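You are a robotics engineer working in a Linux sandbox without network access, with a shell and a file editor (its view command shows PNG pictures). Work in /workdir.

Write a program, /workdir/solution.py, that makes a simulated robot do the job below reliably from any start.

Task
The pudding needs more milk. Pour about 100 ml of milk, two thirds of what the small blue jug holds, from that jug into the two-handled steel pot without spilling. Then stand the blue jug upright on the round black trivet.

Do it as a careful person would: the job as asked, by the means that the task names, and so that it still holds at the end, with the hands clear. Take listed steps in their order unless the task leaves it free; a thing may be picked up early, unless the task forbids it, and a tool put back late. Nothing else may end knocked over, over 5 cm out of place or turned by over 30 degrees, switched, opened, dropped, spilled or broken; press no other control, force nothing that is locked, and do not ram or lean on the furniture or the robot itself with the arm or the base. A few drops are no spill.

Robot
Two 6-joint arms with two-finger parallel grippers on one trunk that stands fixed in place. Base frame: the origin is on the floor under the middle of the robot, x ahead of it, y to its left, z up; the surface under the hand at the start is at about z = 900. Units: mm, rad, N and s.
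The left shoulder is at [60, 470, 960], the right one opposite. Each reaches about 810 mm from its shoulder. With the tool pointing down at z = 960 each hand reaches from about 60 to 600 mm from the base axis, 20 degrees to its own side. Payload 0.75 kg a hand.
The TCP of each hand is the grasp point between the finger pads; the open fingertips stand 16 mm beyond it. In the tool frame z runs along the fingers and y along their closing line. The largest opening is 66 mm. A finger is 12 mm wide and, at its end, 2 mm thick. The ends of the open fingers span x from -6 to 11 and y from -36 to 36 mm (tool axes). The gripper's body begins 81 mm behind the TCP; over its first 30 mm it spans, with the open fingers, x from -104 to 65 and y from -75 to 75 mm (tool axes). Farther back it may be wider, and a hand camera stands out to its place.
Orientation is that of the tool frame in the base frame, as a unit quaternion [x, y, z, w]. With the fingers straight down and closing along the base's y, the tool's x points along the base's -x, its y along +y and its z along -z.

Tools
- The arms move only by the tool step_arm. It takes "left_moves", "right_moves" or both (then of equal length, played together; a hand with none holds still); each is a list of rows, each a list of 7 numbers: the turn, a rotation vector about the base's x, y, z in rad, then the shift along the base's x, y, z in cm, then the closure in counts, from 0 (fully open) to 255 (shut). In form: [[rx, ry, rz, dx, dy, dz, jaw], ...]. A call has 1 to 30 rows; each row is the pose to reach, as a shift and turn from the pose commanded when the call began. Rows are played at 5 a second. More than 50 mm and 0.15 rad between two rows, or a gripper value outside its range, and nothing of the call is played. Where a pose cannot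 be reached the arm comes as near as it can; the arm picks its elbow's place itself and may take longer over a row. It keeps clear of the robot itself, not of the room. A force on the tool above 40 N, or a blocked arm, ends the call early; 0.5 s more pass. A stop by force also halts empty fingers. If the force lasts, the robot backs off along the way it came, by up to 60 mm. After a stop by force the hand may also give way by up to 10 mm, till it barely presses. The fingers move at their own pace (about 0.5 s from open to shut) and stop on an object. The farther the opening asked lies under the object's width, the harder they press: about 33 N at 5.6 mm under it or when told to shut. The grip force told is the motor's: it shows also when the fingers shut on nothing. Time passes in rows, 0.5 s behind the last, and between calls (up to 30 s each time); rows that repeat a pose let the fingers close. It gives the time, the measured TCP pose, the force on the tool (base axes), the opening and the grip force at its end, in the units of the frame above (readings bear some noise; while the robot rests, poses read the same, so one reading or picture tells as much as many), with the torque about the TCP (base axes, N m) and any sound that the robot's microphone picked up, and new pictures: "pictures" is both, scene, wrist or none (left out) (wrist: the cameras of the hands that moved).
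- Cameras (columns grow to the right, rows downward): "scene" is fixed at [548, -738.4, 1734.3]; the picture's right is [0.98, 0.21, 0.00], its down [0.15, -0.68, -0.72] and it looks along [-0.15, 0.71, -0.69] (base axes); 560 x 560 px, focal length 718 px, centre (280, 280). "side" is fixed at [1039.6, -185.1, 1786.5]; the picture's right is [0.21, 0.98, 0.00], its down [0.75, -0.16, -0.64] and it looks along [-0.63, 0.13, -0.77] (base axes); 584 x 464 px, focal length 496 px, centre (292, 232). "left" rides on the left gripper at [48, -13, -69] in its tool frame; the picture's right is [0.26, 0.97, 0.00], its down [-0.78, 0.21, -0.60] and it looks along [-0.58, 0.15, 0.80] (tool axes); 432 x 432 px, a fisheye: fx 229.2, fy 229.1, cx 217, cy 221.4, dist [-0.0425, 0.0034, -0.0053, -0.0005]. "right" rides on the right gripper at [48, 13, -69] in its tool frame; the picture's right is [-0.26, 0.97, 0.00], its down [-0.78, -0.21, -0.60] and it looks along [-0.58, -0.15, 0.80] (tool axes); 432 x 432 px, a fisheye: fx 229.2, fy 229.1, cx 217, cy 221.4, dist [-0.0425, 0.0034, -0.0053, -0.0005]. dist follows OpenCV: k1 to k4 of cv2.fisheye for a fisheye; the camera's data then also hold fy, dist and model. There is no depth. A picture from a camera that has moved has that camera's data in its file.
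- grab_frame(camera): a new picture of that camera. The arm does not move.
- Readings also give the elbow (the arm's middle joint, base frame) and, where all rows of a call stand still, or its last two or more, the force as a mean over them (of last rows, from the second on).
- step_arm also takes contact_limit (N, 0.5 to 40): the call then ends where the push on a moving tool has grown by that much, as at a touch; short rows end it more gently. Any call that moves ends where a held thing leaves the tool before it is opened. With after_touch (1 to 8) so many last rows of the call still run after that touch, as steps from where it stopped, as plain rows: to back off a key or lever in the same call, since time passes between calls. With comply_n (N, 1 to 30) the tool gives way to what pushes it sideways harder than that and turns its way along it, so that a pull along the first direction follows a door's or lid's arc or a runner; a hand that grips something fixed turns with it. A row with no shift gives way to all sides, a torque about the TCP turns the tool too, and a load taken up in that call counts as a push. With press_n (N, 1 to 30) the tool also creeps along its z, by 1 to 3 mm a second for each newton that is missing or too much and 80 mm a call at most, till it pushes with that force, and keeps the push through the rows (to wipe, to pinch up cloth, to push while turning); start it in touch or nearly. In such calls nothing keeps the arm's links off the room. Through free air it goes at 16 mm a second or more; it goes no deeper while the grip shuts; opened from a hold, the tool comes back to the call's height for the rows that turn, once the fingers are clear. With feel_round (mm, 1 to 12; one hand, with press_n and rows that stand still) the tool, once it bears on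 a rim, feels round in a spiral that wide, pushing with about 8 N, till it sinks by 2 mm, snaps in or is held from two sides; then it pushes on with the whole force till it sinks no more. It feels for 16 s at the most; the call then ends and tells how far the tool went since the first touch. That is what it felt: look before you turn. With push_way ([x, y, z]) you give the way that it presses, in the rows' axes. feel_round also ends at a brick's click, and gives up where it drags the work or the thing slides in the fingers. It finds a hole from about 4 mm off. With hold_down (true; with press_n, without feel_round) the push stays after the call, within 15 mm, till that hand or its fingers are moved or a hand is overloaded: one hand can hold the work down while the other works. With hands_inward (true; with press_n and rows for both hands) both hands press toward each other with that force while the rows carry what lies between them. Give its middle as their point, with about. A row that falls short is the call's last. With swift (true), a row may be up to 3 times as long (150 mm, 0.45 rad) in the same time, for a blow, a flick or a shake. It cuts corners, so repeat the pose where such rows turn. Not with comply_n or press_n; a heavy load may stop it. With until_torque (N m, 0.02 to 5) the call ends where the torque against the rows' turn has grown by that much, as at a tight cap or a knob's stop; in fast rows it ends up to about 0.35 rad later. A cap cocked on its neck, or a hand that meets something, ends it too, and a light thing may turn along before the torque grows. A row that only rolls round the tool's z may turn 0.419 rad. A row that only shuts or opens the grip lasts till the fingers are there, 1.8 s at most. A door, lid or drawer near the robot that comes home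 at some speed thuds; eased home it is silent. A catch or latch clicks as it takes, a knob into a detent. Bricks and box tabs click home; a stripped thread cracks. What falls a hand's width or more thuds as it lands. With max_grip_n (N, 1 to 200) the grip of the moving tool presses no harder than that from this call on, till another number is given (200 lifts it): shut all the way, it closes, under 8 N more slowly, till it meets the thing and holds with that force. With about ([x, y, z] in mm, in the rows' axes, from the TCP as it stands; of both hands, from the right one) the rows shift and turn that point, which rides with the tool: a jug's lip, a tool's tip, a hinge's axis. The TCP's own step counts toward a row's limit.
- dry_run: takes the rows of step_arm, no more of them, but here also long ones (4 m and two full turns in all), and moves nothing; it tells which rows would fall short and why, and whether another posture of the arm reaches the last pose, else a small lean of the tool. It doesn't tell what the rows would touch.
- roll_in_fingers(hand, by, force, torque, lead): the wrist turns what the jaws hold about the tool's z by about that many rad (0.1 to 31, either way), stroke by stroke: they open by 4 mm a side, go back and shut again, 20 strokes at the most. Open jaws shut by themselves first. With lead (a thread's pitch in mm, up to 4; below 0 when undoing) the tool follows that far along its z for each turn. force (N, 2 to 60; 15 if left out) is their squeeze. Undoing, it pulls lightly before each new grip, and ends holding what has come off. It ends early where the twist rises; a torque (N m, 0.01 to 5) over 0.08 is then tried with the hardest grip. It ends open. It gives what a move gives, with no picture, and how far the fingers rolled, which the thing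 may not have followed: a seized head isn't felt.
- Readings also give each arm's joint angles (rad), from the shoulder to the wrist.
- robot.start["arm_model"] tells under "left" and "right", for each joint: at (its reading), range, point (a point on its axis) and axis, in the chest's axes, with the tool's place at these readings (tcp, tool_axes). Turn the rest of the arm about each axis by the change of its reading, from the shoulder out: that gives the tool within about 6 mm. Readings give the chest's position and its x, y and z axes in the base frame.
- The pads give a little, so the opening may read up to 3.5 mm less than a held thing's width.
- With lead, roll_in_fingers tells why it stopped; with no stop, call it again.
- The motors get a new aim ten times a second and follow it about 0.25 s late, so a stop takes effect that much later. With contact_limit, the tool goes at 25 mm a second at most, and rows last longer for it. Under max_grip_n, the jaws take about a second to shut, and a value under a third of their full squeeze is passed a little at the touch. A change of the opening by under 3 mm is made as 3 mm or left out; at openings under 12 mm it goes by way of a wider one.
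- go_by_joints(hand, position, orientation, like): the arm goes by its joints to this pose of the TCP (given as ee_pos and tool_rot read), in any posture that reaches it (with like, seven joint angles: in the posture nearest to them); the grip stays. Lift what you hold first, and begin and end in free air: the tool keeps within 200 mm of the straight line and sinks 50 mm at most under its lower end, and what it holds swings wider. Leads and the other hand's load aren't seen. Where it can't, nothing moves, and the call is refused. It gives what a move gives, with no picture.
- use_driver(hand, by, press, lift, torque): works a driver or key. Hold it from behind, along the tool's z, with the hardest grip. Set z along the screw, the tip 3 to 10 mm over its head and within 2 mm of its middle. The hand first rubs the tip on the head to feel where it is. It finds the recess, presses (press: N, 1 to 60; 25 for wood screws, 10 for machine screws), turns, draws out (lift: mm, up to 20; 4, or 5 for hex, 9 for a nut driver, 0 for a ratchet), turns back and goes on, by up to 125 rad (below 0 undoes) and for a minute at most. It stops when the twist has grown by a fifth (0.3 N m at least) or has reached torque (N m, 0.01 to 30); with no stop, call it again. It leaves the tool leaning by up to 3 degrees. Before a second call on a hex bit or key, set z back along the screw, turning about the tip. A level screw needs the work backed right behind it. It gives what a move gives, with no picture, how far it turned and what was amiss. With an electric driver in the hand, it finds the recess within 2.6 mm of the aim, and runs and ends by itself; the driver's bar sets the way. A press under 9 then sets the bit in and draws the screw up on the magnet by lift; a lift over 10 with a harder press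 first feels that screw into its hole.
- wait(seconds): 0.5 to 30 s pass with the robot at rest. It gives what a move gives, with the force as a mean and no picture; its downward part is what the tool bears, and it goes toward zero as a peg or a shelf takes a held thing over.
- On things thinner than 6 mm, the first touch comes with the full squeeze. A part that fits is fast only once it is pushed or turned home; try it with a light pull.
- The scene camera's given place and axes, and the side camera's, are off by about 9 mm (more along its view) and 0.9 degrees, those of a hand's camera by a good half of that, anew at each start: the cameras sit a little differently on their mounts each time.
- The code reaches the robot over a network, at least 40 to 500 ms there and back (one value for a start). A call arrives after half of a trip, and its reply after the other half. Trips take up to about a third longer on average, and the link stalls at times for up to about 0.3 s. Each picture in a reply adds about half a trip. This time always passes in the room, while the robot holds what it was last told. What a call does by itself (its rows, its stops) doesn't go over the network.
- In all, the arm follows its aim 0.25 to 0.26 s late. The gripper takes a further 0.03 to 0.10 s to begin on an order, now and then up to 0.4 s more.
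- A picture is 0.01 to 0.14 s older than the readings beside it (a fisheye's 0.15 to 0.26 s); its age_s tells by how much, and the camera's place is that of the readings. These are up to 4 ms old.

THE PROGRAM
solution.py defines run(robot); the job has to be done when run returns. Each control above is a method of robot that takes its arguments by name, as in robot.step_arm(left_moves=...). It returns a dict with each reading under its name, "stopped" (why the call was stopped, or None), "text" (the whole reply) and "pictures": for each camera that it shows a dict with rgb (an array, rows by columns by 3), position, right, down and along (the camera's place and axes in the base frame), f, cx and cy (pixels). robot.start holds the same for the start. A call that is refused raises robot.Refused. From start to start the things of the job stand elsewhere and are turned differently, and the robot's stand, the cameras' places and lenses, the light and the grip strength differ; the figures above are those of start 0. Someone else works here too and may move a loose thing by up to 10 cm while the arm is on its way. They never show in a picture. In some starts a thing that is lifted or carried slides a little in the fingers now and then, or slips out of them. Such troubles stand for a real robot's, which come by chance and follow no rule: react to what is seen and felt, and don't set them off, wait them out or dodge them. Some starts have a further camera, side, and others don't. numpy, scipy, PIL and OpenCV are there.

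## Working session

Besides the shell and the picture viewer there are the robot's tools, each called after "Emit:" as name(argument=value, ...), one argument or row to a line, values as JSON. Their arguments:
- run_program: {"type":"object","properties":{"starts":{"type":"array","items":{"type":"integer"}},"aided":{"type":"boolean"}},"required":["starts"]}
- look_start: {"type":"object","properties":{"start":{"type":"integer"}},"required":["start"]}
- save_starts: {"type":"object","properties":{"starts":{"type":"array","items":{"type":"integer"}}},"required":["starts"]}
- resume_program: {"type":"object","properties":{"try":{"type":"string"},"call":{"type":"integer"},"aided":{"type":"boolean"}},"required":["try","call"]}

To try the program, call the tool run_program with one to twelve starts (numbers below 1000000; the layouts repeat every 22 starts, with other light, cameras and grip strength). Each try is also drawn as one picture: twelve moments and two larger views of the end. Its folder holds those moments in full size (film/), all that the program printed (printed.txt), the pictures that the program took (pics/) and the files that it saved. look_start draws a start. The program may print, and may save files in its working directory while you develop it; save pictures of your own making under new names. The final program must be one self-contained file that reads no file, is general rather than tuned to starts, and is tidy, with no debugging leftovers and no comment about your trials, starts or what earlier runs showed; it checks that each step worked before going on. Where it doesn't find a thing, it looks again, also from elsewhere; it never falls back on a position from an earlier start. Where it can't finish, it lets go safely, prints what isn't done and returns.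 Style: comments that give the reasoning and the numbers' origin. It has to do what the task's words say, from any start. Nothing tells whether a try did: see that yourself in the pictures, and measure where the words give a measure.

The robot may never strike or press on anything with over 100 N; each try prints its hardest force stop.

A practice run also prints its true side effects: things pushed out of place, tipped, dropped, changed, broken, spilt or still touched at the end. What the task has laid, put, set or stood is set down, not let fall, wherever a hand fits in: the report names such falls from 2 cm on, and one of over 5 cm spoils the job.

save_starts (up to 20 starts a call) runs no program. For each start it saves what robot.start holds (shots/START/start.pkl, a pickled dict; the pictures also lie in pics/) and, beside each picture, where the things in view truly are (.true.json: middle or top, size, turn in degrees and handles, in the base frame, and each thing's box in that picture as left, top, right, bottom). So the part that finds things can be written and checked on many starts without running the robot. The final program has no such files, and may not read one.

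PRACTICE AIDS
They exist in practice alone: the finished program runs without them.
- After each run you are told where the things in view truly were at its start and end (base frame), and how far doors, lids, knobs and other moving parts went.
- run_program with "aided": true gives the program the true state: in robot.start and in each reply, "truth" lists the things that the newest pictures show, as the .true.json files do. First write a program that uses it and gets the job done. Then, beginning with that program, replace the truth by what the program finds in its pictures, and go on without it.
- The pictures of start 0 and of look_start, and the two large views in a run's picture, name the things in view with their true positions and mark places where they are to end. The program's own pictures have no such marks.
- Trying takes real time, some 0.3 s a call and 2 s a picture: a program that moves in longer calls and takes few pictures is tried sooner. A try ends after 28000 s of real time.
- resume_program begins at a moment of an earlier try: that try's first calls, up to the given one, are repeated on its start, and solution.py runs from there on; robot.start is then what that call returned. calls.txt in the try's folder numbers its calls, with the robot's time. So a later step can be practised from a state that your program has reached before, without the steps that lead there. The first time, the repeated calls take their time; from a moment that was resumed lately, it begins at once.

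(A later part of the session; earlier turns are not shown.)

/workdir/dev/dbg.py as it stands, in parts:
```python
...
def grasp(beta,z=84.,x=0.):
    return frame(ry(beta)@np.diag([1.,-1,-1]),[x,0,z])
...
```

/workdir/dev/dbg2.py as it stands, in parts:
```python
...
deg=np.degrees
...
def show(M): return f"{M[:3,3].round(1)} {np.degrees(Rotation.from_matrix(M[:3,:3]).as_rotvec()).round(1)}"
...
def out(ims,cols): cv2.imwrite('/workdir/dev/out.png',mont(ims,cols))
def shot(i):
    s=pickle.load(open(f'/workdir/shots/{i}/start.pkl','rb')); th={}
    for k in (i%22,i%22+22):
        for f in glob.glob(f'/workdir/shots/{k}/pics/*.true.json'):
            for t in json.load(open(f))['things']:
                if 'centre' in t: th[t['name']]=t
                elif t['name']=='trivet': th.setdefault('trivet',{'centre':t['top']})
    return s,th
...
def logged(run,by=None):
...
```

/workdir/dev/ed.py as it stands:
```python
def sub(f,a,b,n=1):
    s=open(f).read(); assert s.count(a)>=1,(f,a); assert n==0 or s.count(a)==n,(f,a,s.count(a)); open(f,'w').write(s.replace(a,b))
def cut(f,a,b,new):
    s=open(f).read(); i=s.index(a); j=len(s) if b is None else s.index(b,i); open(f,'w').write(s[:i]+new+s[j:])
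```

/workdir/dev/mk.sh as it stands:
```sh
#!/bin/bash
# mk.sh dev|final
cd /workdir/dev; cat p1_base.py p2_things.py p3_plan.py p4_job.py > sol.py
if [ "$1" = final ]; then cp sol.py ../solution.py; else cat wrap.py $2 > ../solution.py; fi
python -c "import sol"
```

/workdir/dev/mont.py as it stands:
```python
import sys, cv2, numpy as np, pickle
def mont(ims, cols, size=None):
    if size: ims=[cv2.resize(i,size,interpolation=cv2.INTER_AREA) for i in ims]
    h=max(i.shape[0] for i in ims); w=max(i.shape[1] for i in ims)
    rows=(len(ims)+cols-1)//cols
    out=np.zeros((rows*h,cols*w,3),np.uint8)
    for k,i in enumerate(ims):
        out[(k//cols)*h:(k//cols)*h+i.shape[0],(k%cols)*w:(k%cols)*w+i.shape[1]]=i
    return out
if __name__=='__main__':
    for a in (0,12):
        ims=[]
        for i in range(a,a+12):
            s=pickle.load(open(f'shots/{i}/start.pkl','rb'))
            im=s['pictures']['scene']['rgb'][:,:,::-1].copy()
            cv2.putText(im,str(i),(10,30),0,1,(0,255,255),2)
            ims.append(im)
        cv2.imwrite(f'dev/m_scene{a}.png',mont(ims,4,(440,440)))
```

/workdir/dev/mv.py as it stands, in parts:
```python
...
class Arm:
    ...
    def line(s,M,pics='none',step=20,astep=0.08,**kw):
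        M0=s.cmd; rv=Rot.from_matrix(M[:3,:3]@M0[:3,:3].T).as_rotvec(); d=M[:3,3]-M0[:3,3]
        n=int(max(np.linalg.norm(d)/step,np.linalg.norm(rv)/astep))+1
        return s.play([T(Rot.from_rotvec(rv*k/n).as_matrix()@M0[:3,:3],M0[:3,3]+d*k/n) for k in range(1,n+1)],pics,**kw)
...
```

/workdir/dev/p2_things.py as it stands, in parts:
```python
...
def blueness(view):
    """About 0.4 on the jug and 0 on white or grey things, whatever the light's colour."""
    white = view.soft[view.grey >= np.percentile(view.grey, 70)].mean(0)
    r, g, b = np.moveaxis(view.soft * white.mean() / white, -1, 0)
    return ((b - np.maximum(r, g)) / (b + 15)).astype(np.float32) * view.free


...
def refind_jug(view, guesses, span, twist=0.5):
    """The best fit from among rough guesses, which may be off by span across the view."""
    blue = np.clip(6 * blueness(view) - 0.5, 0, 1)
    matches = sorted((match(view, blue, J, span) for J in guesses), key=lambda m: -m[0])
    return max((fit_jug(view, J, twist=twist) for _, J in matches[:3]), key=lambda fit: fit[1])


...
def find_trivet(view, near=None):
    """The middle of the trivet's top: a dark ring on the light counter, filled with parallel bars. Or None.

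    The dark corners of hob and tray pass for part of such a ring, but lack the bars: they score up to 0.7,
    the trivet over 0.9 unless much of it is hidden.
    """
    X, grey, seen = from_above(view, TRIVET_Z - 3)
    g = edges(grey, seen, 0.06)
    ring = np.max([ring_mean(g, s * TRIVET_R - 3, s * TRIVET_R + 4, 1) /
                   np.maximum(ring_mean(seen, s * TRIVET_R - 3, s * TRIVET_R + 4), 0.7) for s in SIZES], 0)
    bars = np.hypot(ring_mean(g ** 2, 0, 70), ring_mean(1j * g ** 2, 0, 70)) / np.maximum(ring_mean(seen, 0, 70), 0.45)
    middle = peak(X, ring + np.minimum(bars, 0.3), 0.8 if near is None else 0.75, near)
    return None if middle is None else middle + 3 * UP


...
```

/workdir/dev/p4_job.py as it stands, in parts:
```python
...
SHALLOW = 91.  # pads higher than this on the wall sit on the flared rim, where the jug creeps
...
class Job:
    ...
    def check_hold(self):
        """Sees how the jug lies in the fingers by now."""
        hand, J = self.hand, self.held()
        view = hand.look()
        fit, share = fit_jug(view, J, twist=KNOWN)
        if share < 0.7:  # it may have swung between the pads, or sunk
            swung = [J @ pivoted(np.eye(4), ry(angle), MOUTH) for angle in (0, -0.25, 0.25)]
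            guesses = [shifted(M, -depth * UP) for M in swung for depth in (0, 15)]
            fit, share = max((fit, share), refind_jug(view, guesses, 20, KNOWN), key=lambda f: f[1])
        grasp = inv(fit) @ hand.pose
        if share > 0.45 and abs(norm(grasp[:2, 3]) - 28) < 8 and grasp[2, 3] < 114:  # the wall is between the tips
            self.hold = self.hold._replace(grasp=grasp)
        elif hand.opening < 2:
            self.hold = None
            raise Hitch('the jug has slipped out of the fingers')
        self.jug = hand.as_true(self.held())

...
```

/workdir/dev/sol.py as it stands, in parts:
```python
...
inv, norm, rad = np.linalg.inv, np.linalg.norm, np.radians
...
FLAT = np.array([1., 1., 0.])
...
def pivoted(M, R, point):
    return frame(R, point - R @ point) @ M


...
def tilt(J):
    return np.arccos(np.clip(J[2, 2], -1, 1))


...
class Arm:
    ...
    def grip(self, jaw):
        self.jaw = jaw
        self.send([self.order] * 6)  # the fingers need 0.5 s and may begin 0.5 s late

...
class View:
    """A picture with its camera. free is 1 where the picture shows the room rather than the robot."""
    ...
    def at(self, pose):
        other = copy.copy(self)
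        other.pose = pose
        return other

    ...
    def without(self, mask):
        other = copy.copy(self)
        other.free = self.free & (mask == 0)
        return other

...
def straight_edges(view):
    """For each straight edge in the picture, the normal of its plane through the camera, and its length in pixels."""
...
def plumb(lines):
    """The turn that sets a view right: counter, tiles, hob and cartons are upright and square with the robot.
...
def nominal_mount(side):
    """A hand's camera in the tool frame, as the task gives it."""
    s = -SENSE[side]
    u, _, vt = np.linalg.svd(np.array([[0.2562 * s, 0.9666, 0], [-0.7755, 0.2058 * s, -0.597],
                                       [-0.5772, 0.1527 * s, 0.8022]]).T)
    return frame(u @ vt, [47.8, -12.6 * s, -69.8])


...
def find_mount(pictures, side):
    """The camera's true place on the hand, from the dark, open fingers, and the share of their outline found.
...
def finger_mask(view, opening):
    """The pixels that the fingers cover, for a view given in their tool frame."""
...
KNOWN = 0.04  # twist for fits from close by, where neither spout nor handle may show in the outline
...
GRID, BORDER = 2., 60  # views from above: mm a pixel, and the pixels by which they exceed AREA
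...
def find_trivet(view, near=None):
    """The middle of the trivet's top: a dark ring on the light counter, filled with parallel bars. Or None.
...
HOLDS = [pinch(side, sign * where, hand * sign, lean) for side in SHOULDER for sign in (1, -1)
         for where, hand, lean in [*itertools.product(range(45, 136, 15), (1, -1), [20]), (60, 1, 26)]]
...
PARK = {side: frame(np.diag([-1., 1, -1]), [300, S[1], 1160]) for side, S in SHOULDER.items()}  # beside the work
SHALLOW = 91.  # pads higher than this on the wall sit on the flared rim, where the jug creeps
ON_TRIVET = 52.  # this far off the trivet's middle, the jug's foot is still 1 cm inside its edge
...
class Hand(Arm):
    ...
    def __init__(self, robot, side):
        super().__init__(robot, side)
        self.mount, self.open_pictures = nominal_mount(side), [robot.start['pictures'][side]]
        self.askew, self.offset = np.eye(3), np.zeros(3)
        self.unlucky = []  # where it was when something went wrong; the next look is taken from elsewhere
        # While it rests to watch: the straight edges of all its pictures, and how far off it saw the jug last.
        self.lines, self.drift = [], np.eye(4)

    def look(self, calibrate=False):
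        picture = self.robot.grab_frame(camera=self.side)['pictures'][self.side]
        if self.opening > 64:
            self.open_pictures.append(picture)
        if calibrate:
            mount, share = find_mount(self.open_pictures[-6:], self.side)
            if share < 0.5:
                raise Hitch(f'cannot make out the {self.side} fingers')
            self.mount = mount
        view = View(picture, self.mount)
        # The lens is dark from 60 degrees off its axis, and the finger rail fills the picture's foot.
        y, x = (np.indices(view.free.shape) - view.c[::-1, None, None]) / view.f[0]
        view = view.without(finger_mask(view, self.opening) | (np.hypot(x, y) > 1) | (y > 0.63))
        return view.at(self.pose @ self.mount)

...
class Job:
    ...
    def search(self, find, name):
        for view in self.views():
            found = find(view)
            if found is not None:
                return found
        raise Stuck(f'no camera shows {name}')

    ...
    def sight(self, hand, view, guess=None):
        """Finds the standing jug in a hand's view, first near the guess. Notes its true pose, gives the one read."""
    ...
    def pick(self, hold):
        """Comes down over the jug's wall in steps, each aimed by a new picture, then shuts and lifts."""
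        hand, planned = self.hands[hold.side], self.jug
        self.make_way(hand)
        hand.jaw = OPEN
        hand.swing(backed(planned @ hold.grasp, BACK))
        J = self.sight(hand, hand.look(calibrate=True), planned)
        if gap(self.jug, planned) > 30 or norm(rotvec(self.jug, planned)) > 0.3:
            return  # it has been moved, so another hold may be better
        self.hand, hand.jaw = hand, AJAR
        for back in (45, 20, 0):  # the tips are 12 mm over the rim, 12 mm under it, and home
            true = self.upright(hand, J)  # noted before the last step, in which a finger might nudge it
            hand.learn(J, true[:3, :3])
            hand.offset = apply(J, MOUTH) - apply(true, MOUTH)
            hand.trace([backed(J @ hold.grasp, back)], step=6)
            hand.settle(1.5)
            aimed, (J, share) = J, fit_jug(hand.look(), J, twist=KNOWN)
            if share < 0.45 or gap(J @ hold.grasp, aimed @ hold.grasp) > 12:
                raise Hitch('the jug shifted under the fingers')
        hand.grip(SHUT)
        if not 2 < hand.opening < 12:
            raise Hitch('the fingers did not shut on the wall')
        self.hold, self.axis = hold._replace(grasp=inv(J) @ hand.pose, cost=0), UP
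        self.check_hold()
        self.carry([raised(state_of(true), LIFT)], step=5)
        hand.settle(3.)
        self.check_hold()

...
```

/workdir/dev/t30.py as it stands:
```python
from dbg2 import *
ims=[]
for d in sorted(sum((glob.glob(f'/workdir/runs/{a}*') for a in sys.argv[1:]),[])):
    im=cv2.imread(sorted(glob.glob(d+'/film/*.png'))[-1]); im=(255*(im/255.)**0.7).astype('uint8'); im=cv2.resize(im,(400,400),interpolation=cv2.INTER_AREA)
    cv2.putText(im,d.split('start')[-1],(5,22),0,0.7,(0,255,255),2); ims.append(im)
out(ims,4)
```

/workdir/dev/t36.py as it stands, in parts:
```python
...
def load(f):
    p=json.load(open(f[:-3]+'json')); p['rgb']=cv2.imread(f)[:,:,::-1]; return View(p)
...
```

```bash
cd /workdir/dev; python - <<'EOF'
from ed import *
f='p4_job.py'
sub(f,"""        self.mount, self.open_pictures = nominal_mount(side), [robot.start['pictures'][side]]
""","""        # The camera's place on the hand, the pictures that it was found from, and how well it fits them.
        self.mount, self.open_pictures, self.trust = nominal_mount(side), [robot.start['pictures'][side]], 0.
""")
cut(f,"    def look(self, calibrate=False):","        view = View(picture, self.mount)","""    def look(self):
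        picture = self.robot.grab_frame(camera=self.side)['pictures'][self.side]
        if self.opening > 64 and self.trust < 0.9:
            mount, share = find_mount([*self.open_pictures, picture], self.side)
            if share >= self.trust:  # a picture in which the fingers glare only makes it worse
                self.mount, self.open_pictures, self.trust = mount, [*self.open_pictures, picture], share
""")
sub(f,"""        J = self.sight(hand, hand.look(calibrate=True), planned)
""","""        J = self.sight(hand, hand.look(), planned)
        if hand.trust < TRUSTY:
            self.search(lambda view: hand.trust >= TRUSTY or None, f'the {hand.side} fingers plainly')
            return
""")
sub(f,"SHALLOW = 91.","TRUSTY = 0.7  # the right mount finds over 0.8 of the fingers' outline, a wrong one about half\nSHALLOW = 91.")
EOF
./mk.sh dev; grep -n "open_pictures\|calibrate" sol.py wrap.py h_*.py; cat > t45.py <<'EOF'
# trivet finder on the logged hand views and on masked fixed views
from dbg2 import *
import sol
for f in sorted(glob.glob('/workdir/runs/0[23]*/log.pkl')):
    d=f.split('/')[-2]; n=int(d.split('start')[-1]); true=np.array(shot(n%22)[1]['trivet']['centre'],float); line=[]
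    for i,v,r in logged(d,('look_level',)):
        v=v.at(pivoted(v.pose,plumb(straight_edges(v)),v.eye)); got=[]; pk=sol.peak
        sol.peak=lambda X,s,l,n: got.extend([X[BORDER:-BORDER,BORDER:-BORDER],s[BORDER:-BORDER,BORDER:-BORDER]])
        sol.find_trivet(v); sol.peak=pk; X,s=got; dist=norm((X-true)*FLAT,axis=-1)
        k=np.unravel_index((s*(dist<130)).argmax(),s.shape)
        line.append(f"#{i} {s[k]:.2f} off {dist[k]:.0f} false {s[dist>130].max():.2f}")
    print(d,' | '.join(line))
EOF
python t45.py
```

```text
sol.py:962:        self.mount, self.open_pictures, self.trust = nominal_mount(side), [robot.start['pictures'][side]], 0.
sol.py:971:            mount, share = find_mount([*self.open_pictures, picture], self.side)
sol.py:973:                self.mount, self.open_pictures, self.trust = mount, [*self.open_pictures, picture], share
020_start10 #7 0.83 off 11 false 0.60
020_start12 #7 0.65 off 6 false 0.65
020_start15 #7 0.54 off 107 false 0.60
020_start17 #7 0.69 off 8 false 0.58
020_start19 #9 1.01 off 23 false 0.65
020_start20 #7 0.83 off 4 false 0.66
021_start14 #7 0.83 off 18 false 0.63
021_start16 #7 1.11 off 16 false 0.59
021_start21 #7 1.01 off 5 false 0.65
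021_start32 #7 0.77 off 7 false 0.66 | #158 1.21 off 21 false 0.58 | #160 1.25 off 7 false 0.71 | #162 1.05 off 7 false 0.49 | #165 0.36 off 130 false 0.56 | #175 1.20 off 17 false 0.58 | #177 1.26 off 7 false 0.71 | #179 1.06 off 8 false 0.44 | #182 0.35 off 130 false 0.53 | #184 0.44 off 9 false 0.58 | #186 0.81 off 3 false 0.63
021_start37 #7 0.72 off 124 false 0.67
022_start2 #6 1.07 off 10 false 0.70
022_start23 #7 0.65 off 8 false 0.54
022_start32 #7 0.77 off 8 false 0.68
022_start33 #8 0.82 off 96 false 0.79
022_start36 #7 0.92 off 9 false 0.68
022_start59 #7 0.77 off 129 false 0.77
023_start3 #10 0.91 off 14 false 0.72
023_start30 #8 1.10 off 21 false 0.62
023_start33 #8 0.80 off 87 false 0.79
023_start51 #8 0.96 off 4 false 0.68
027_start123 #8 0.78 off 32 false 0.58
027_start124 #8 0.82 off 25 false 0.68
027_start128 #8 0.75 off 9 false 0.65
027_start132 #8 0.91 off 7 false 0.55
027_start137 #8 0.78 off 23 false 0.66
027_start22 #8 0.88 off 9 false 0.56
030_start149 #8 0.67 off 9 false 0.57
030_start153 #8 0.91 off 36 false 0.77
030_start155 #8 0.69 off 6 false 0.63
```

```bash
cd /workdir/dev; python - <<'EOF'
from ed import *
sub('p2_things.py',"0.8 if near is None else 0.75","0.85 if near is None else 0.75")
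sub('p2_things.py',"""lack the bars: they score up to 0.7,
    the trivet over 0.9 unless much of it is hidden.""","""lack the bars: they stay under 0.8,
    while the trivet scores over 0.9 unless much of it is hidden.""")
EOF
./mk.sh dev; cat > t41.py <<'EOF'
from dbg2 import *
fs=sorted(glob.glob('/workdir/runs/029_start153/pics/*_scene.png'))
print(len(fs)); ims=[]
for f in fs[:42]:
    im=cv2.imread(f); im=(255*(im/255.)**0.7).astype('uint8'); im=cv2.resize(im,(260,260),interpolation=cv2.INTER_AREA); cv2.putText(im,f.split('/')[-1][:3],(5,22),0,0.7,(0,255,255),2); ims.append(im)
out(ims,7)
EOF
python t41.py
```

```text
41
```

View /workdir/dev/out.png

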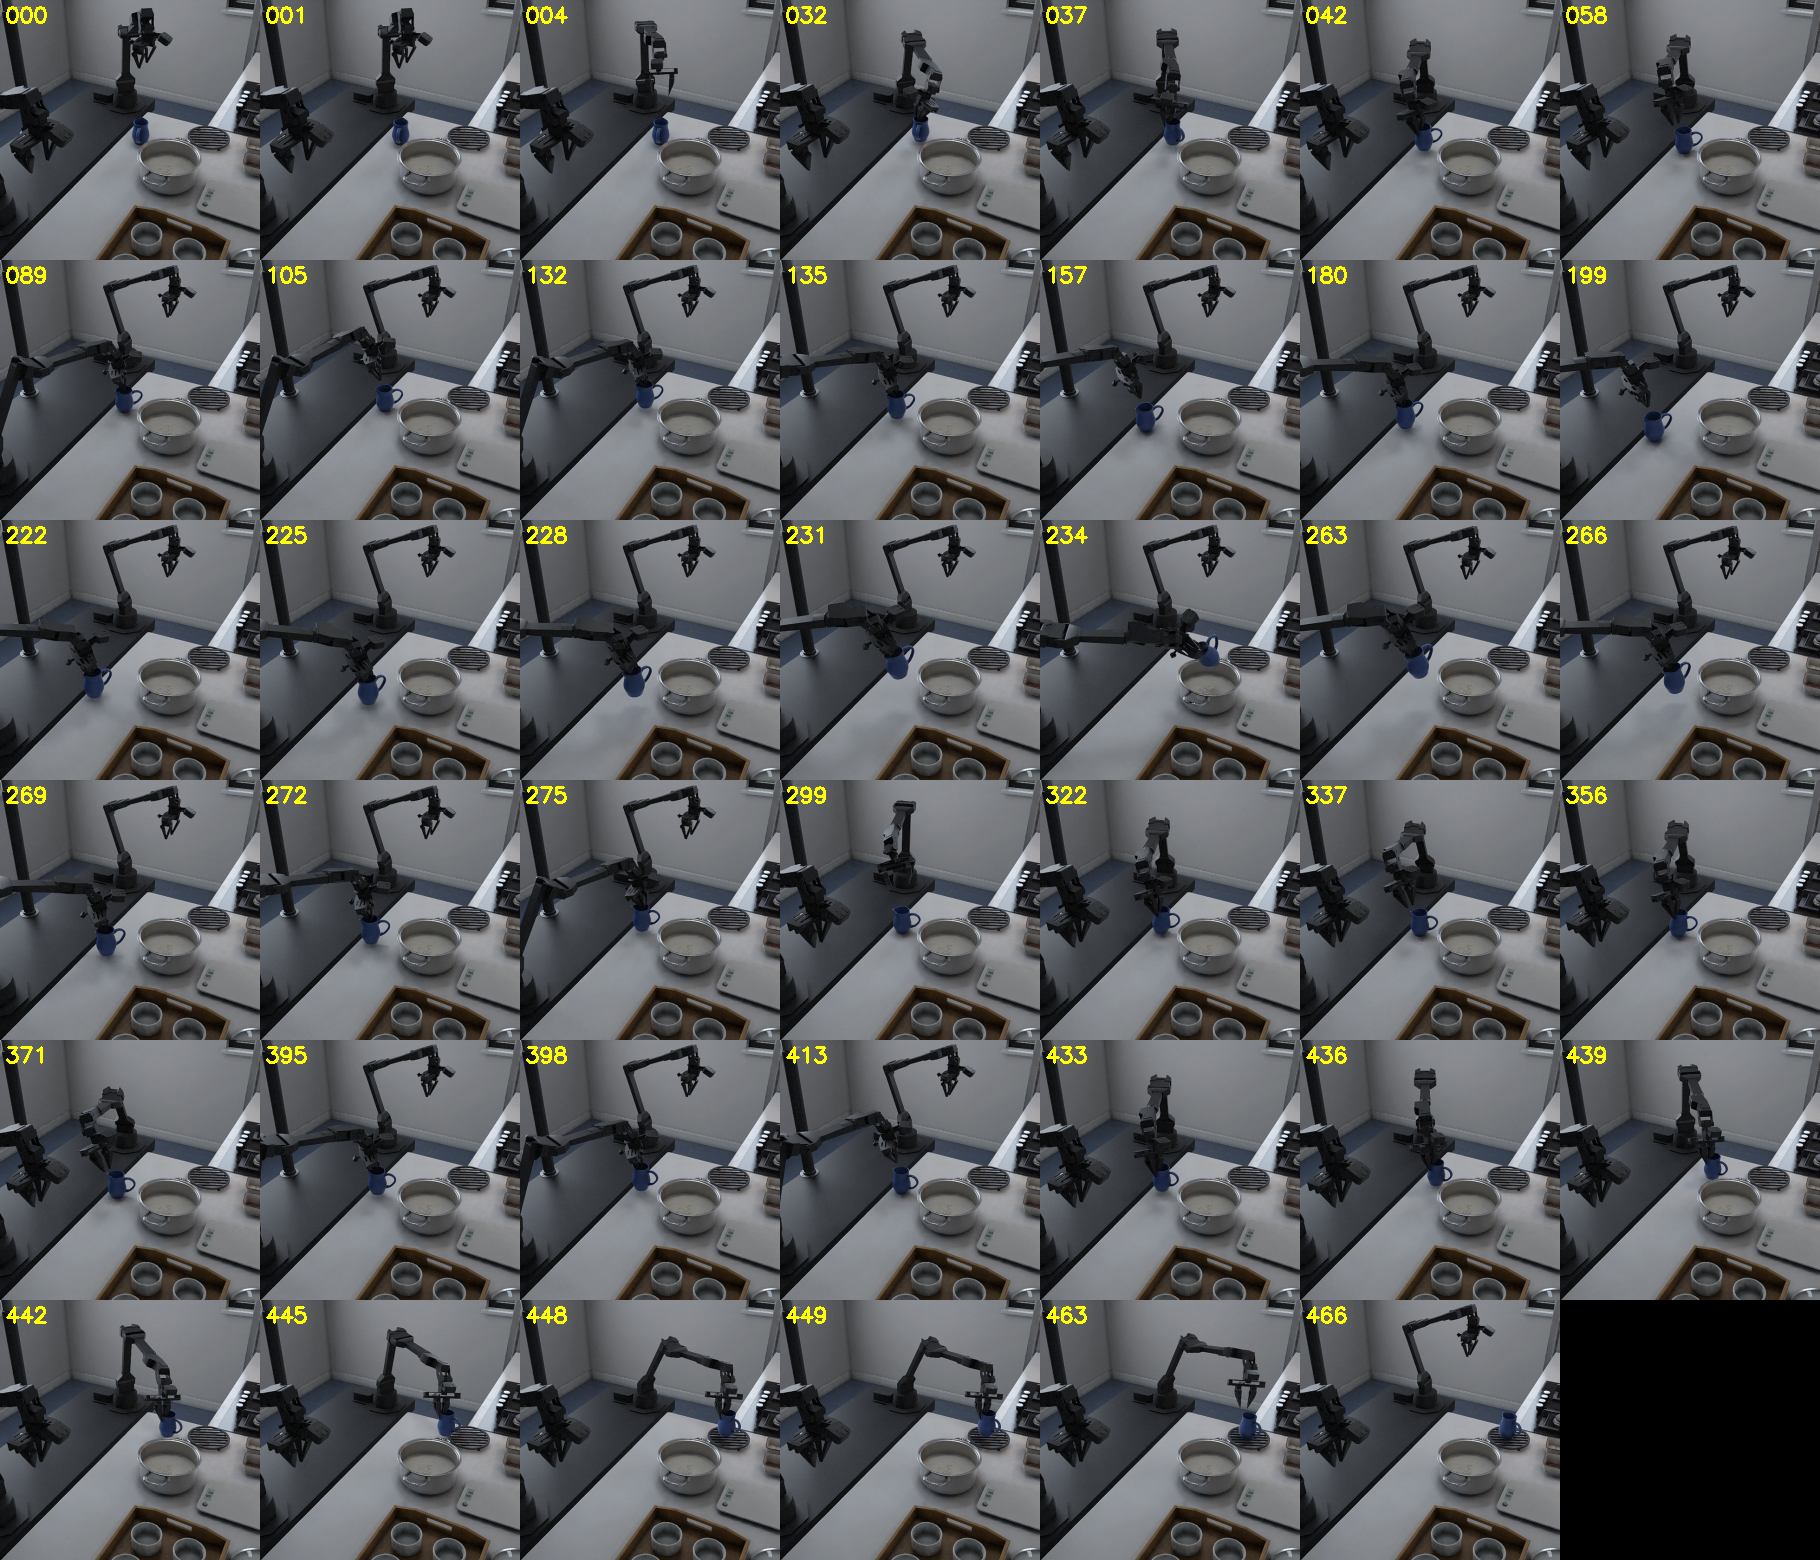

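```bash
cd /workdir/dev; cat > t46.py <<'EOF'
from dbg2 import *
import os
d='/workdir/runs/'+sys.argv[1]
ims=[]
for side in ('left','right'):
    fs=sorted(glob.glob(d+f'/pics/*_{side}.png')); P=[]
    for f in fs:
        p=json.load(open(f[:-3]+'json')); p['rgb']=cv2.imread(f)[:,:,::-1]; P.append(p)
    m,s=find_mount(P[:2],side); print(side,s,show(m))
    for f,p in zip(fs,P):
        v=View(p,m); y,x=(np.indices(v.free.shape)-v.c[::-1,None,None])/v.f[0]
        v=v.without(finger_mask(v,3)|(np.hypot(x,y)>1)|(y>0.63))
        if (blueness(v)>0.2).sum()<9000: continue
        J,sh=refind_jug(v,[inv(h.grasp) for h in HOLDS if h.side==side],15,KNOWN)
        g=inv(J); print(os.path.basename(f),f"{sh:.2f} z {g[2,3]:.1f} r {norm(g[:2,3]):.1f} tilt {deg(tilt(g)):.0f}")
EOF
python t46.py 029_start153 | awk '{printf "%s; ", $0} END {print ""}' | sed 's/.png//g'; grep check_hold ../runs/030_start153/log.txt | cut -c1-100
```

```text
left 0.8292682926829268 [ 43.6 -10.7 -66.6] [-31.3 -23.6  72. ]; 021_left 0.87 z 102.5 r 28.0 tilt 158; 023_left 0.99 z 85.1 r 25.3 tilt 160; 025_left 0.99 z 84.8 r 26.5 tilt 160; 031_left 1.00 z 84.8 r 26.7 tilt 160; 036_left 1.00 z 84.9 r 27.1 tilt 160; 041_left 1.00 z 85.1 r 27.1 tilt 160; 053_left 0.98 z 86.1 r 27.6 tilt 159; 314_left 0.93 z 101.8 r 26.5 tilt 154; 316_left 1.00 z 84.5 r 28.6 tilt 153; 318_left 1.00 z 84.0 r 27.3 tilt 153; 321_left 1.00 z 92.1 r 28.3 tilt 154; 333_left 0.94 z 98.0 r 27.9 tilt 153; 348_left 0.93 z 102.0 r 26.3 tilt 153; 351_left 0.97 z 85.0 r 25.4 tilt 154; 353_left 1.00 z 83.4 r 27.2 tilt 154; 355_left 0.99 z 94.6 r 28.8 tilt 154; 367_left 0.95 z 94.8 r 28.8 tilt 153; 423_left 0.94 z 103.8 r 28.3 tilt 153; 426_left 0.96 z 83.5 r 25.2 tilt 155; 428_left 1.00 z 83.0 r 27.1 tilt 154; 432_left 1.00 z 82.8 r 27.4 tilt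 153; 435_left 1.00 z 82.9 r 27.3 tilt 154; 438_left 1.00 z 82.9 r 27.2 tilt 154; 441_left 1.00 z 82.4 r 27.6 tilt 154; 444_left 0.99 z 83.6 r 27.0 tilt 157; 447_left 0.96 z 83.6 r 26.7 tilt 157; 459_left 1.00 z 84.1 r 25.5 tilt 154; right 0.9512195121951219 [ 40.6  13.  -58.5] [-25.6 -33.4 100.4]; 077_right 0.51 z 85.0 r 27.3 tilt 158; 083_right 0.96 z 85.6 r 26.7 tilt 159; 085_right 0.93 z 85.0 r 27.7 tilt 160; 088_right 0.67 z 96.9 r 29.2 tilt 157; 100_right 0.73 z 100.5 r 27.2 tilt 159; 119_right 0.52 z 101.2 r 29.2 tilt 158; 125_right 0.96 z 84.5 r 27.1 tilt 160; 127_right 0.94 z 85.1 r 27.1 tilt 160; 131_right 0.97 z 85.2 r 27.3 tilt 160; 134_right 0.97 z 85.2 r 27.5 tilt 160; 137_right 0.63 z 104.3 r 30.0 tilt 158; 153_right 0.59 z 104.6 r 29.5 tilt 155; 168_right 0.66 z 98.9 r 29.8 tilt 159; 173_right 0.97 z 85.6 r 27.8 tilt 159; 175_right 0.96 z 85.5 r 26.7 tilt 159; 179_right 0.91 z 85.5 r 27.1 tilt 159; 182_right 0.63 z 102.6 r 30.0 tilt 158; 195_right 0.62 z 104.1 r 30.3 tilt 156; 213_right 0.64 z 97.0 r 30.2 tilt 160; 216_right 0.93 z 85.3 r 27.7 tilt 159; 218_right 0.96 z 85.3 r 26.8 tilt 159; 221_right 0.89 z 85.4 r 27.1 tilt 159; 224_right 0.96 z 85.1 r 26.8 tilt 159; 227_right 0.93 z 85.1 r 27.2 tilt 160; 230_right 0.91 z 84.9 r 27.0 tilt 160; 262_right 0.70 z 86.6 r 27.7 tilt 162; 265_right 0.79 z 86.6 r 27.6 tilt 162; 268_right 0.88 z 87.3 r 28.2 tilt 162; 271_right 0.85 z 87.2 r 27.9 tilt 162; 274_right 0.82 z 86.9 r 28.0 tilt 162; 288_right 0.86 z 87.8 r 26.5 tilt 159; 387_right 0.87 z 104.7 r 27.9 tilt 159; 389_right 0.93 z 84.9 r 28.2 tilt 159; 391_right 0.96 z 84.0 r 27.4 tilt 159; 394_right 0.97 z 84.1 r 27.6 tilt 159; 397_right 0.99 z 84.3 r 27.5 tilt 159; 409_right 0.99 z 84.2 r 27.9 tilt 158; 
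27 43s check_hold None True grasp [19.5 18.2 82.1] [-152.9   61.7   22.1] open 4.8 askew [-1.1   1.2
30 46s check_hold None True grasp [19.7 18.2 82. ] [-152.9   62.    22.2] open 4.8 askew [-1.1   1.2
34 54s check_hold None True grasp [20.4 18.2 82.3] [-153.1   62.6   23. ] open 4.8 askew [-1.1   1.2
38 60s check_hold None True grasp [20.5 18.3 82.1] [-153.    62.7   23. ] open 4.8 askew [-1.1   1.2
67 99s check_hold None True grasp [  0.3 -27.1  82.9] [170.9   1.4 -29.7] open 5.3 askew [-0.31 -0.2
71 103s check_hold None True grasp [  0.5 -27.3  82.8] [171.    1.9 -29.6] open 5.3 askew [-0.31 -0.
74 107s check_hold None True grasp [  1.1 -27.9  83.3] [172.5   0.9 -26.5] open 4.9 askew [-0.31 -0.
77 112s check_hold None True grasp [  1.2 -28.   83.3] [172.5   1.1 -26.4] open 4.9 askew [-0.31 -0.
80 116s check_hold None True grasp [  0.8 -27.5  83. ] [172.    0.4 -26.2] open 4.9 askew [-0.31 -0.
84 121s check_hold None True grasp [  0.6 -27.4  83.1] [172.   -0.3 -26.2] open 4.9 askew [-0.31 -0.
112 187s check_hold None True grasp [  0.4 -27.6  83.1] [172.2  -0.7 -26.1] open 4.9 askew [-0.31 -0
115 193s check_hold None True grasp [  0.  -28.   83.4] [173.2  -2.  -23.7] open 4.6 askew [-0.31 -0
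118 197s check_hold None True grasp [ -0.3 -28.1  84. ] [173.3  -3.5 -24.1] open 4.6 askew [-0.31 -0
121 201s check_hold None True grasp [ -0.9 -28.1  84.1] [173.4  -5.5 -24.3] open 4.6 askew [-0.31 -0
124 206s check_hold None True grasp [ -1.5 -27.4  84.1] [172.7  -7.  -24.2] open 4.6 askew [-0.31 -0
160 256s check_hold None True grasp [13.7 23.2 83.9] [-160.4   40.7   34.4] open 4.9 askew [ 0.09  2
162 258s check_hold None True grasp [14.2 23.4 83.7] [-160.5   41.    35.2] open 4.9 askew [ 0.09  2
165 261s check_hold None True grasp [13.9 23.3 83.6] [-160.5   41.    34.8] open 4.9 askew [ 0.09  2
168 265s check_hold None True grasp [13.8 23.4 83.8] [-160.6   41.    34.7] open 4.9 askew [ 0.09  2
171 269s check_hold None True grasp [14.4 23.8 83. ] [-160.7   41.7   35.4] open 4.9 askew [ 0.09  2
174 273s check_hold None True grasp [13.4 23.3 83.7] [-160.2   40.8   34.5] open 4.9 askew [ 0.09  2
177 277s check_hold None True grasp [13.9 23.2 84.5] [-161.8   40.9   32. ] open 4.6 askew [ 0.09  2
```

```bash
cd /workdir/dev; python - <<'EOF'
from ed import *
sub('p4_job.py',"""            self.hold = self.hold._replace(grasp=grasp)
        elif""","""            if grasp[2, 3] > SHALLOW and not self.slid:
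                print('The jug has slid in the fingers and needs a new grip.')
            self.hold = self.hold._replace(grasp=grasp)
        elif""")
EOF
cat h_noside.py; ./mk.sh dev h_noside.py
```

```text
def HOOK(R):
    R.start=dict(R.start); R.start['pictures']={k:v for k,v in R.start['pictures'].items() if k!='side'}
```

Emit:
run_program(
  starts=[155,149,125,124,21,36],
)

```text
start 155: the program ran to its end; ended at 410 s after 235 calls; force stops 0; side effects: none; picture: runs/031_start155/film.png
truly, at the start (base frame, mm): milk jug middle [326.0, 171.0, 950.0], turned 116.0 degrees; steel pot middle [530.0, -70.0, 951.0], turned -90.0 degrees; trivet top [582.0, 215.0, 918.0], turned 109.0 degrees; ramekin middle [597.0, -525.0, 932.0], turned -53.0 degrees; ramekin middle [597.0, -395.0, 932.0], turned -90.0 degrees; ramekin middle [597.0, -655.0, 932.0], turned -16.0 degrees; trivet middle [582.0, 215.0, 909.0], turned 109.0 degrees; wooden tray middle [662.0, -525.0, 931.0], turned -90.0 degrees
truly, at the end (base frame, mm): milk jug middle [600.0, 201.0, 968.0], turned 2.0 degrees; steel pot middle [530.0, -70.0, 951.0], turned -90.0 degrees; trivet top [582.0, 215.0, 918.0], turned 109.0 degrees; ramekin middle [597.0, -525.0, 932.0], turned -53.0 degrees; ramekin middle [597.0, -395.0, 932.0], turned -90.0 degrees; ramekin middle [597.0, -655.0, 932.0], turned -16.0 degrees; front right knob middle [643.0, 567.0, 921.0], turned to 0.0 degrees (shut 0.0, open 160.0)
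truly, parts that move: top baking drawer unit drawer slides from 0 (shut) to 470 (open) mm: 0 at the start, 0 to 0 on the way, 0 at the end; oven temperature dial turns from 0 (shut) to 260 (open) degrees: 0 at the start, 0 to 0 on the way, 0 at the end; front right knob turns from 0 (shut) to 160 (open) degrees: 0 at the start, 0 to 0 on the way, 0 at the end; back right knob turns from 0 (shut) to 160 (open) degrees: 0 at the start, 0 to 0 on the way, 0 at the end; second baking drawer unit drawer slides from 0 (shut) to 470 (open) mm: 0 at the start, 0 to 0 on the way, 0 at the end; kitchen scale tare button slides from 0 (shut) to 2 (open) mm: -0 at the start, -0 to -0 on the way, -0 at the end; back left knob turns from 0 (shut) to 160 (open) degrees: 0 at the start, 0 to 0 on the way, 0 at the end; front left knob turns from 0 (shut) to 160 (open) degrees: 0 at the start, 0 to 0 on the way, 0 at the end
The jug has slid in the fingers and needs a new grip.
Done: about 101 of 100 ml are poured.
Done: the jug stands upright on the trivet.

start 149: the program ran to its end; ended at 328 s after 195 calls; force stops 0; side effects: none; picture: runs/031_start149/film.png
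truly, at the start (base frame, mm): milk jug middle [353.0, 198.0, 950.0], turned 34.0 degrees; steel pot middle [530.0, -70.0, 951.0], turned -90.0 degrees; trivet top [591.0, 221.0, 918.0], turned -61.0 degrees; ramekin middle [597.0, -525.0, 932.0], turned -53.0 degrees; ramekin middle [597.0, -395.0, 932.0], turned -90.0 degrees; trivet middle [591.0, 221.0, 909.0], turned -61.0 degrees; ramekin middle [597.0, -655.0, 932.0], turned -16.0 degrees; wooden tray middle [662.0, -525.0, 931.0], turned -90.0 degrees
truly, at the end (base frame, mm): milk jug middle [611.0, 185.0, 968.0], turned -17.0 degrees; steel pot middle [530.0, -70.0, 951.0], turned -90.0 degrees; trivet top [591.0, 221.0, 918.0], turned -61.0 degrees; ramekin middle [597.0, -525.0, 932.0], turned -53.0 degrees; ramekin middle [597.0, -395.0, 932.0], turned -90.0 degrees; ramekin middle [597.0, -655.0, 932.0], turned -16.0 degrees; oven temperature dial middle [535.0, 481.0, 808.0], turned to 0.0 degrees (shut 0.0, open 260.0); front right knob middle [643.0, 567.0, 921.0], turned to 0.0 degrees (shut 0.0, open 160.0)
truly, parts that move: top baking drawer unit drawer slides from 0 (shut) to 470 (open) mm: 0 at the start, 0 to 0 on the way, 0 at the end; oven temperature dial turns from 0 (shut) to 260 (open) degrees: 0 at the start, 0 to 0 on the way, 0 at the end; front right knob turns from 0 (shut) to 160 (open) degrees: 0 at the start, 0 to 0 on the way, 0 at the end; back right knob turns from 0 (shut) to 160 (open) degrees: 0 at the start, 0 to 0 on the way, 0 at the end; second baking drawer unit drawer slides from 0 (shut) to 470 (open) mm: 0 at the start, 0 to 0 on the way, 0 at the end; kitchen scale tare button slides from 0 (shut) to 2 (open) mm: -0 at the start, -0 to -0 on the way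, -0 at the end; back left knob turns from 0 (shut) to 160 (open) degrees: 0 at the start, 0 to 0 on the way, 0 at the end; front left knob turns from 0 (shut) to 160 (open) degrees: 0 at the start, 0 to 0 on the way, 0 at the end
Done: about 100 of 100 ml are poured.
Done: the jug stands upright on the trivet.

start 125: the program ran to its end; ended at 195 s after 126 calls; force stops 0; side effects: none; picture: runs/031_start125/film.png
truly, at the start (base frame, mm): milk jug middle [370.0, 233.0, 950.0], turned -103.0 degrees; steel pot middle [530.0, -20.0, 951.0], turned -90.0 degrees; trivet top [598.0, 275.0, 918.0], turned 97.0 degrees; ramekin middle [597.0, -475.0, 932.0], turned -53.0 degrees; ramekin middle [597.0, -345.0, 932.0], turned -90.0 degrees; ramekin middle [597.0, -605.0, 932.0], turned -16.0 degrees; trivet middle [598.0, 275.0, 909.0], turned 97.0 degrees; wooden tray middle [662.0, -475.0, 931.0], turned -90.0 degrees
truly, at the end (base frame, mm): milk jug middle [621.0, 252.0, 968.0], turned -14.0 degrees; steel pot middle [530.0, -20.0, 951.0], turned -90.0 degrees; trivet top [598.0, 275.0, 918.0], turned 97.0 degrees; ramekin middle [597.0, -475.0, 932.0], turned -53.0 degrees; ramekin middle [597.0, -345.0, 932.0], turned -90.0 degrees; ramekin middle [597.0, -605.0, 932.0], turned -16.0 degrees; oven temperature dial middle [535.0, 531.0, 808.0], turned to 0.0 degrees (shut 0.0, open 260.0); trivet middle [598.0, 275.0, 909.0], turned 97.0 degrees; front right knob middle [643.0, 617.0, 921.0], turned to 0.0 degrees (shut 0.0, open 160.0); wooden tray middle [662.0, -475.0, 931.0], turned -90.0 degrees
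truly, parts that move: top baking drawer unit drawer slides from 0 (shut) to 470 (open) mm: 0 at the start, 0 to 0 on the way, 0 at the end; oven temperature dial turns from 0 (shut) to 260 (open) degrees: 0 at the start, 0 to 0 on the way, 0 at the end; front right knob turns from 0 (shut) to 160 (open) degrees: 0 at the start, 0 to 0 on the way, 0 at the end; second baking drawer unit drawer slides from 0 (shut) to 470 (open) mm: 0 at the start, 0 to 0 on the way, 0 at the end; kitchen scale tare button slides from 0 (shut) to 2 (open) mm: -0 at the start, -0 to -0 on the way, -0 at the end; back right knob turns from 0 (shut) to 160 (open) degrees: 0 at the start, 0 to 0 on the way, 0 at the end
The jug has slid in the fingers and needs a new grip.
Done: about 99 of 100 ml are poured.
Done: the jug stands upright on the trivet.

start 124: the program ran to its end; ended at 375 s after 200 calls; force stops 0; side effects: none; picture: runs/031_start124/film.png
truly, at the start (base frame, mm): milk jug middle [345.0, 129.0, 950.0], turned -84.0 degrees; steel pot middle [530.0, -120.0, 951.0], turned -90.0 degrees; trivet top [556.0, 227.0, 918.0], turned -90.0 degrees; ramekin middle [597.0, -445.0, 932.0], turned -90.0 degrees; ramekin middle [597.0, -575.0, 932.0], turned -53.0 degrees; trivet middle [556.0, 227.0, 909.0], turned -90.0 degrees; ramekin middle [597.0, -705.0, 932.0], turned -16.0 degrees; wooden tray middle [662.0, -575.0, 931.0], turned -90.0 degrees
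truly, at the end (base frame, mm): milk jug middle [547.0, 218.0, 968.0], turned 124.0 degrees; steel pot middle [530.0, -120.0, 951.0], turned -90.0 degrees; trivet top [556.0, 227.0, 918.0], turned -90.0 degrees; ramekin middle [597.0, -445.0, 932.0], turned -90.0 degrees; ramekin middle [597.0, -575.0, 932.0], turned -53.0 degrees; front right knob middle [643.0, 517.0, 921.0], turned to 0.0 degrees (shut 0.0, open 160.0); back right knob middle [643.0, 570.0, 921.0], turned to 0.0 degrees (shut 0.0, open 160.0); oven temperature dial middle [535.0, 431.0, 808.0], turned to 0.0 degrees (shut 0.0, open 260.0); trivet middle [556.0, 227.0, 909.0], turned -90.0 degrees
truly, parts that move: top baking drawer unit drawer slides from 0 (shut) to 470 (open) mm: 0 at the start, 0 to 0 on the way, 0 at the end; oven temperature dial turns from 0 (shut) to 260 (open) degrees: 0 at the start, 0 to 0 on the way, 0 at the end; front right knob turns from 0 (shut) to 160 (open) degrees: 0 at the start, 0 to 0 on the way, 0 at the end; back right knob turns from 0 (shut) to 160 (open) degrees: 0 at the start, 0 to 0 on the way, 0 at the end; back left knob turns from 0 (shut) to 160 (open) degrees: 0 at the start, 0 to 0 on the way, 0 at the end; second baking drawer unit drawer slides from 0 (shut) to 470 (open) mm: 0 at the start, 0 to 0 on the way, 0 at the end; kitchen scale tare button slides from 0 (shut) to 2 (open) mm: -0 at the start, -0 to -0 on the way, -0 at the end; front left knob turns from 0 (shut) to 160 (open) degrees: 0 at the start, 0 to 0 on the way, 0 at the end
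Done: about 104 of 100 ml are poured.
Done: the jug stands upright on the trivet.

start 21: the program ran to its end; ended at 474 s after 261 calls; force stops 0; side effects: none; picture: runs/031_start21/film.png
truly, at the start (base frame, mm): milk jug middle [342.0, 76.0, 950.0], turned -74.0 degrees; steel pot middle [530.0, -70.0, 951.0], turned -90.0 degrees; trivet top [588.0, 245.0, 918.0], turned 24.0 degrees; ramekin middle [597.0, -525.0, 932.0], turned -53.0 degrees; ramekin middle [597.0, -395.0, 932.0], turned -90.0 degrees; ramekin middle [597.0, -655.0, 932.0], turned -16.0 degrees; wooden tray middle [662.0, -525.0, 931.0], turned -90.0 degrees
truly, at the end (base frame, mm): milk jug middle [611.0, 229.0, 968.0], turned -6.0 degrees; steel pot middle [530.0, -70.0, 951.0], turned -90.0 degrees; trivet top [588.0, 245.0, 918.0], turned 24.0 degrees; ramekin middle [597.0, -525.0, 932.0], turned -53.0 degrees; ramekin middle [597.0, -395.0, 932.0], turned -90.0 degrees; ramekin middle [597.0, -655.0, 932.0], turned -16.0 degrees; trivet middle [588.0, 245.0, 909.0], turned 24.0 degrees
truly, parts that move: top baking drawer unit drawer slides from 0 (shut) to 470 (open) mm: 0 at the start, 0 to 0 on the way, 0 at the end; front right knob turns from 0 (shut) to 160 (open) degrees: 0 at the start, 0 to 0 on the way, 0 at the end; second baking drawer unit drawer slides from 0 (shut) to 470 (open) mm: 0 at the start, 0 to 0 on the way, 0 at the end; kitchen scale tare button slides from 0 (shut) to 2 (open) mm: -0 at the start, -0 to -0 on the way, -0 at the end; back right knob turns from 0 (shut) to 160 (open) degrees: 0 at the start, 0 to 0 on the way, 0 at the end; oven temperature dial turns from 0 (shut) to 260 (open) degrees: 0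 at the start, 0 to 0 on the way, 0 at the end
The jug has slid in the fingers and needs a new grip.
The jug has slid in the fingers and needs a new grip.
The jug has slid in the fingers and needs a new grip.
Done: about 99 of 100 ml are poured.
Done: the jug stands upright on the trivet.

start 36: the program ran to its end; ended at 363 s after 231 calls; force stops 0; side effects: none; picture: runs/031_start36/film.png
truly, at the start (base frame, mm): milk jug middle [345.0, 129.0, 950.0], turned -84.0 degrees; steel pot middle [530.0, -120.0, 951.0], turned -90.0 degrees; trivet top [556.0, 227.0, 918.0], turned -90.0 degrees; ramekin middle [597.0, -445.0, 932.0], turned -90.0 degrees; ramekin middle [597.0, -575.0, 932.0], turned -53.0 degrees; front right knob middle [643.0, 517.0, 921.0], turned to 0.0 degrees (shut 0.0, open 160.0); oven temperature dial middle [535.0, 431.0, 808.0], turned to 0.0 degrees (shut 0.0, open 260.0); back right knob middle [643.0, 570.0, 921.0], turned to 0.0 degrees (shut 0.0, open 160.0); trivet middle [556.0, 227.0, 909.0], turned -90.0 degrees; back left knob middle [643.0, 623.0, 921.0], turned to 0.0 degrees (shut 0.0, open 160.0); ramekin middle [597.0, -705.0, 932.0], turned -16.0 degrees; wooden tray middle [662.0, -575.0, 931.0], turned -90.0 degrees
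truly, at the end (base frame, mm): milk jug middle [580.0, 214.0, 968.0], turned 16.0 degrees; steel pot middle [530.0, -120.0, 951.0], turned -90.0 degrees; trivet top [556.0, 227.0, 918.0], turned -90.0 degrees; ramekin middle [597.0, -445.0, 932.0], turned -90.0 degrees; ramekin middle [597.0, -575.0, 932.0], turned -53.0 degrees; front right knob middle [643.0, 517.0, 921.0], turned to 0.0 degrees (shut 0.0, open 160.0); oven temperature dial middle [535.0, 431.0, 808.0], turned to 0.0 degrees (shut 0.0, open 260.0); trivet middle [556.0, 227.0, 909.0], turned -90.0 degrees; back right knob middle [643.0, 570.0, 921.0], turned to 0.0 degrees (shut 0.0, open 160.0)
truly, parts that move: front right knob turns from 0 (shut) to 160 (open) degrees: 0 at the start, 0 to 0 on the way, 0 at the end; oven temperature dial turns from 0 (shut) to 260 (open) degrees: 0 at the start, 0 to 0 on the way, 0 at the end; back right knob turns from 0 (shut) to 160 (open) degrees: 0 at the start, 0 to 0 on the way, 0 at the end; back left knob turns from 0 (shut) to 160 (open) degrees: 0 at the start, 0 to 0 on the way, 0 at the end; top baking drawer unit drawer slides from 0 (shut) to 470 (open) mm: 0 at the start, 0 to 0 on the way, 0 at the end; second baking drawer unit drawer slides from 0 (shut) to 470 (open) mm: 0 at the start, 0 to 0 on the way, 0 at the end; kitchen scale tare button slides from 0 (shut) to 2 (open) mm: -0 at the start, -0 to -0 on the way, -0 at the end; front left knob turns from 0 (shut) to 160 (open) degrees: 0 at the start, 0 to 0 on the way, 0 at the end
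The jug has slid in the fingers and needs a new grip.
Done: about 99 of 100 ml are poured.
Done: the jug stands upright on the trivet.
```

```bash
cd /workdir; for d in runs/031_*; do echo $d $(grep -c "find_trivet None" $d/log.txt) none of $(grep -c find_trivet $d/log.txt): $(grep find_trivet $d/log.txt | grep -v None | sed 's/.*\[//; s/ 918.*//' | tr -d '.' | uniq | tr '\n' '|') mounts $(grep find_mount $d/log.txt | sed 's/.*, //' | tr -d ')' | tr '\n' ' '); done; cd dev; python t30.py 031
```

```text
runs/031_start124 0 none of 24: 562 216|560 222|564 216|566 222|558 210|558 214|558 216|558 218|558 228|562 228|558 228|558 226|558 222|558 220|556 220|570 218|564 222|562 222|560 222|562 222|560 222|562 220| mounts 0.951 0.927
runs/031_start125 0 none of 14: 598 272|598 276|596 274|598 278|598 276|598 278|602 278|598 278|598 276|600 276|602 276|600 274| mounts 0.829 0.951 0.951
runs/031_start149 0 none of 26: 600 216|594 216|592 214|598 214|596 222|598 220|598 222|600 222|594 224|600 222|600 220|598 220|590 208|596 210|594 210|592 210|592 208|594 212| mounts 0.829 0.951 0.927
runs/031_start155 0 none of 26: 584 212|584 214|584 212|584 210|582 212|584 218|582 218|584 222|582 220|580 218|582 218|584 220|584 218|584 220|582 210|582 212|584 214|580 212|584 214|586 210| mounts 0.805 0.951 0.902
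runs/031_start21 0 none of 29: 590 236|586 238|588 246|590 244|590 242|586 246|588 246|590 244|588 244|588 246|590 244|590 242|580 234|584 234|584 236|584 234|586 240|586 238|588 240|590 238| mounts 0.902 0.951
runs/031_start36 0 none of 25: 562 224|562 228|564 228|558 220|556 220|556 218|560 214|556 218|558 218|568 224|568 226|568 230|566 228|566 230| mounts 0.951 0.951
```

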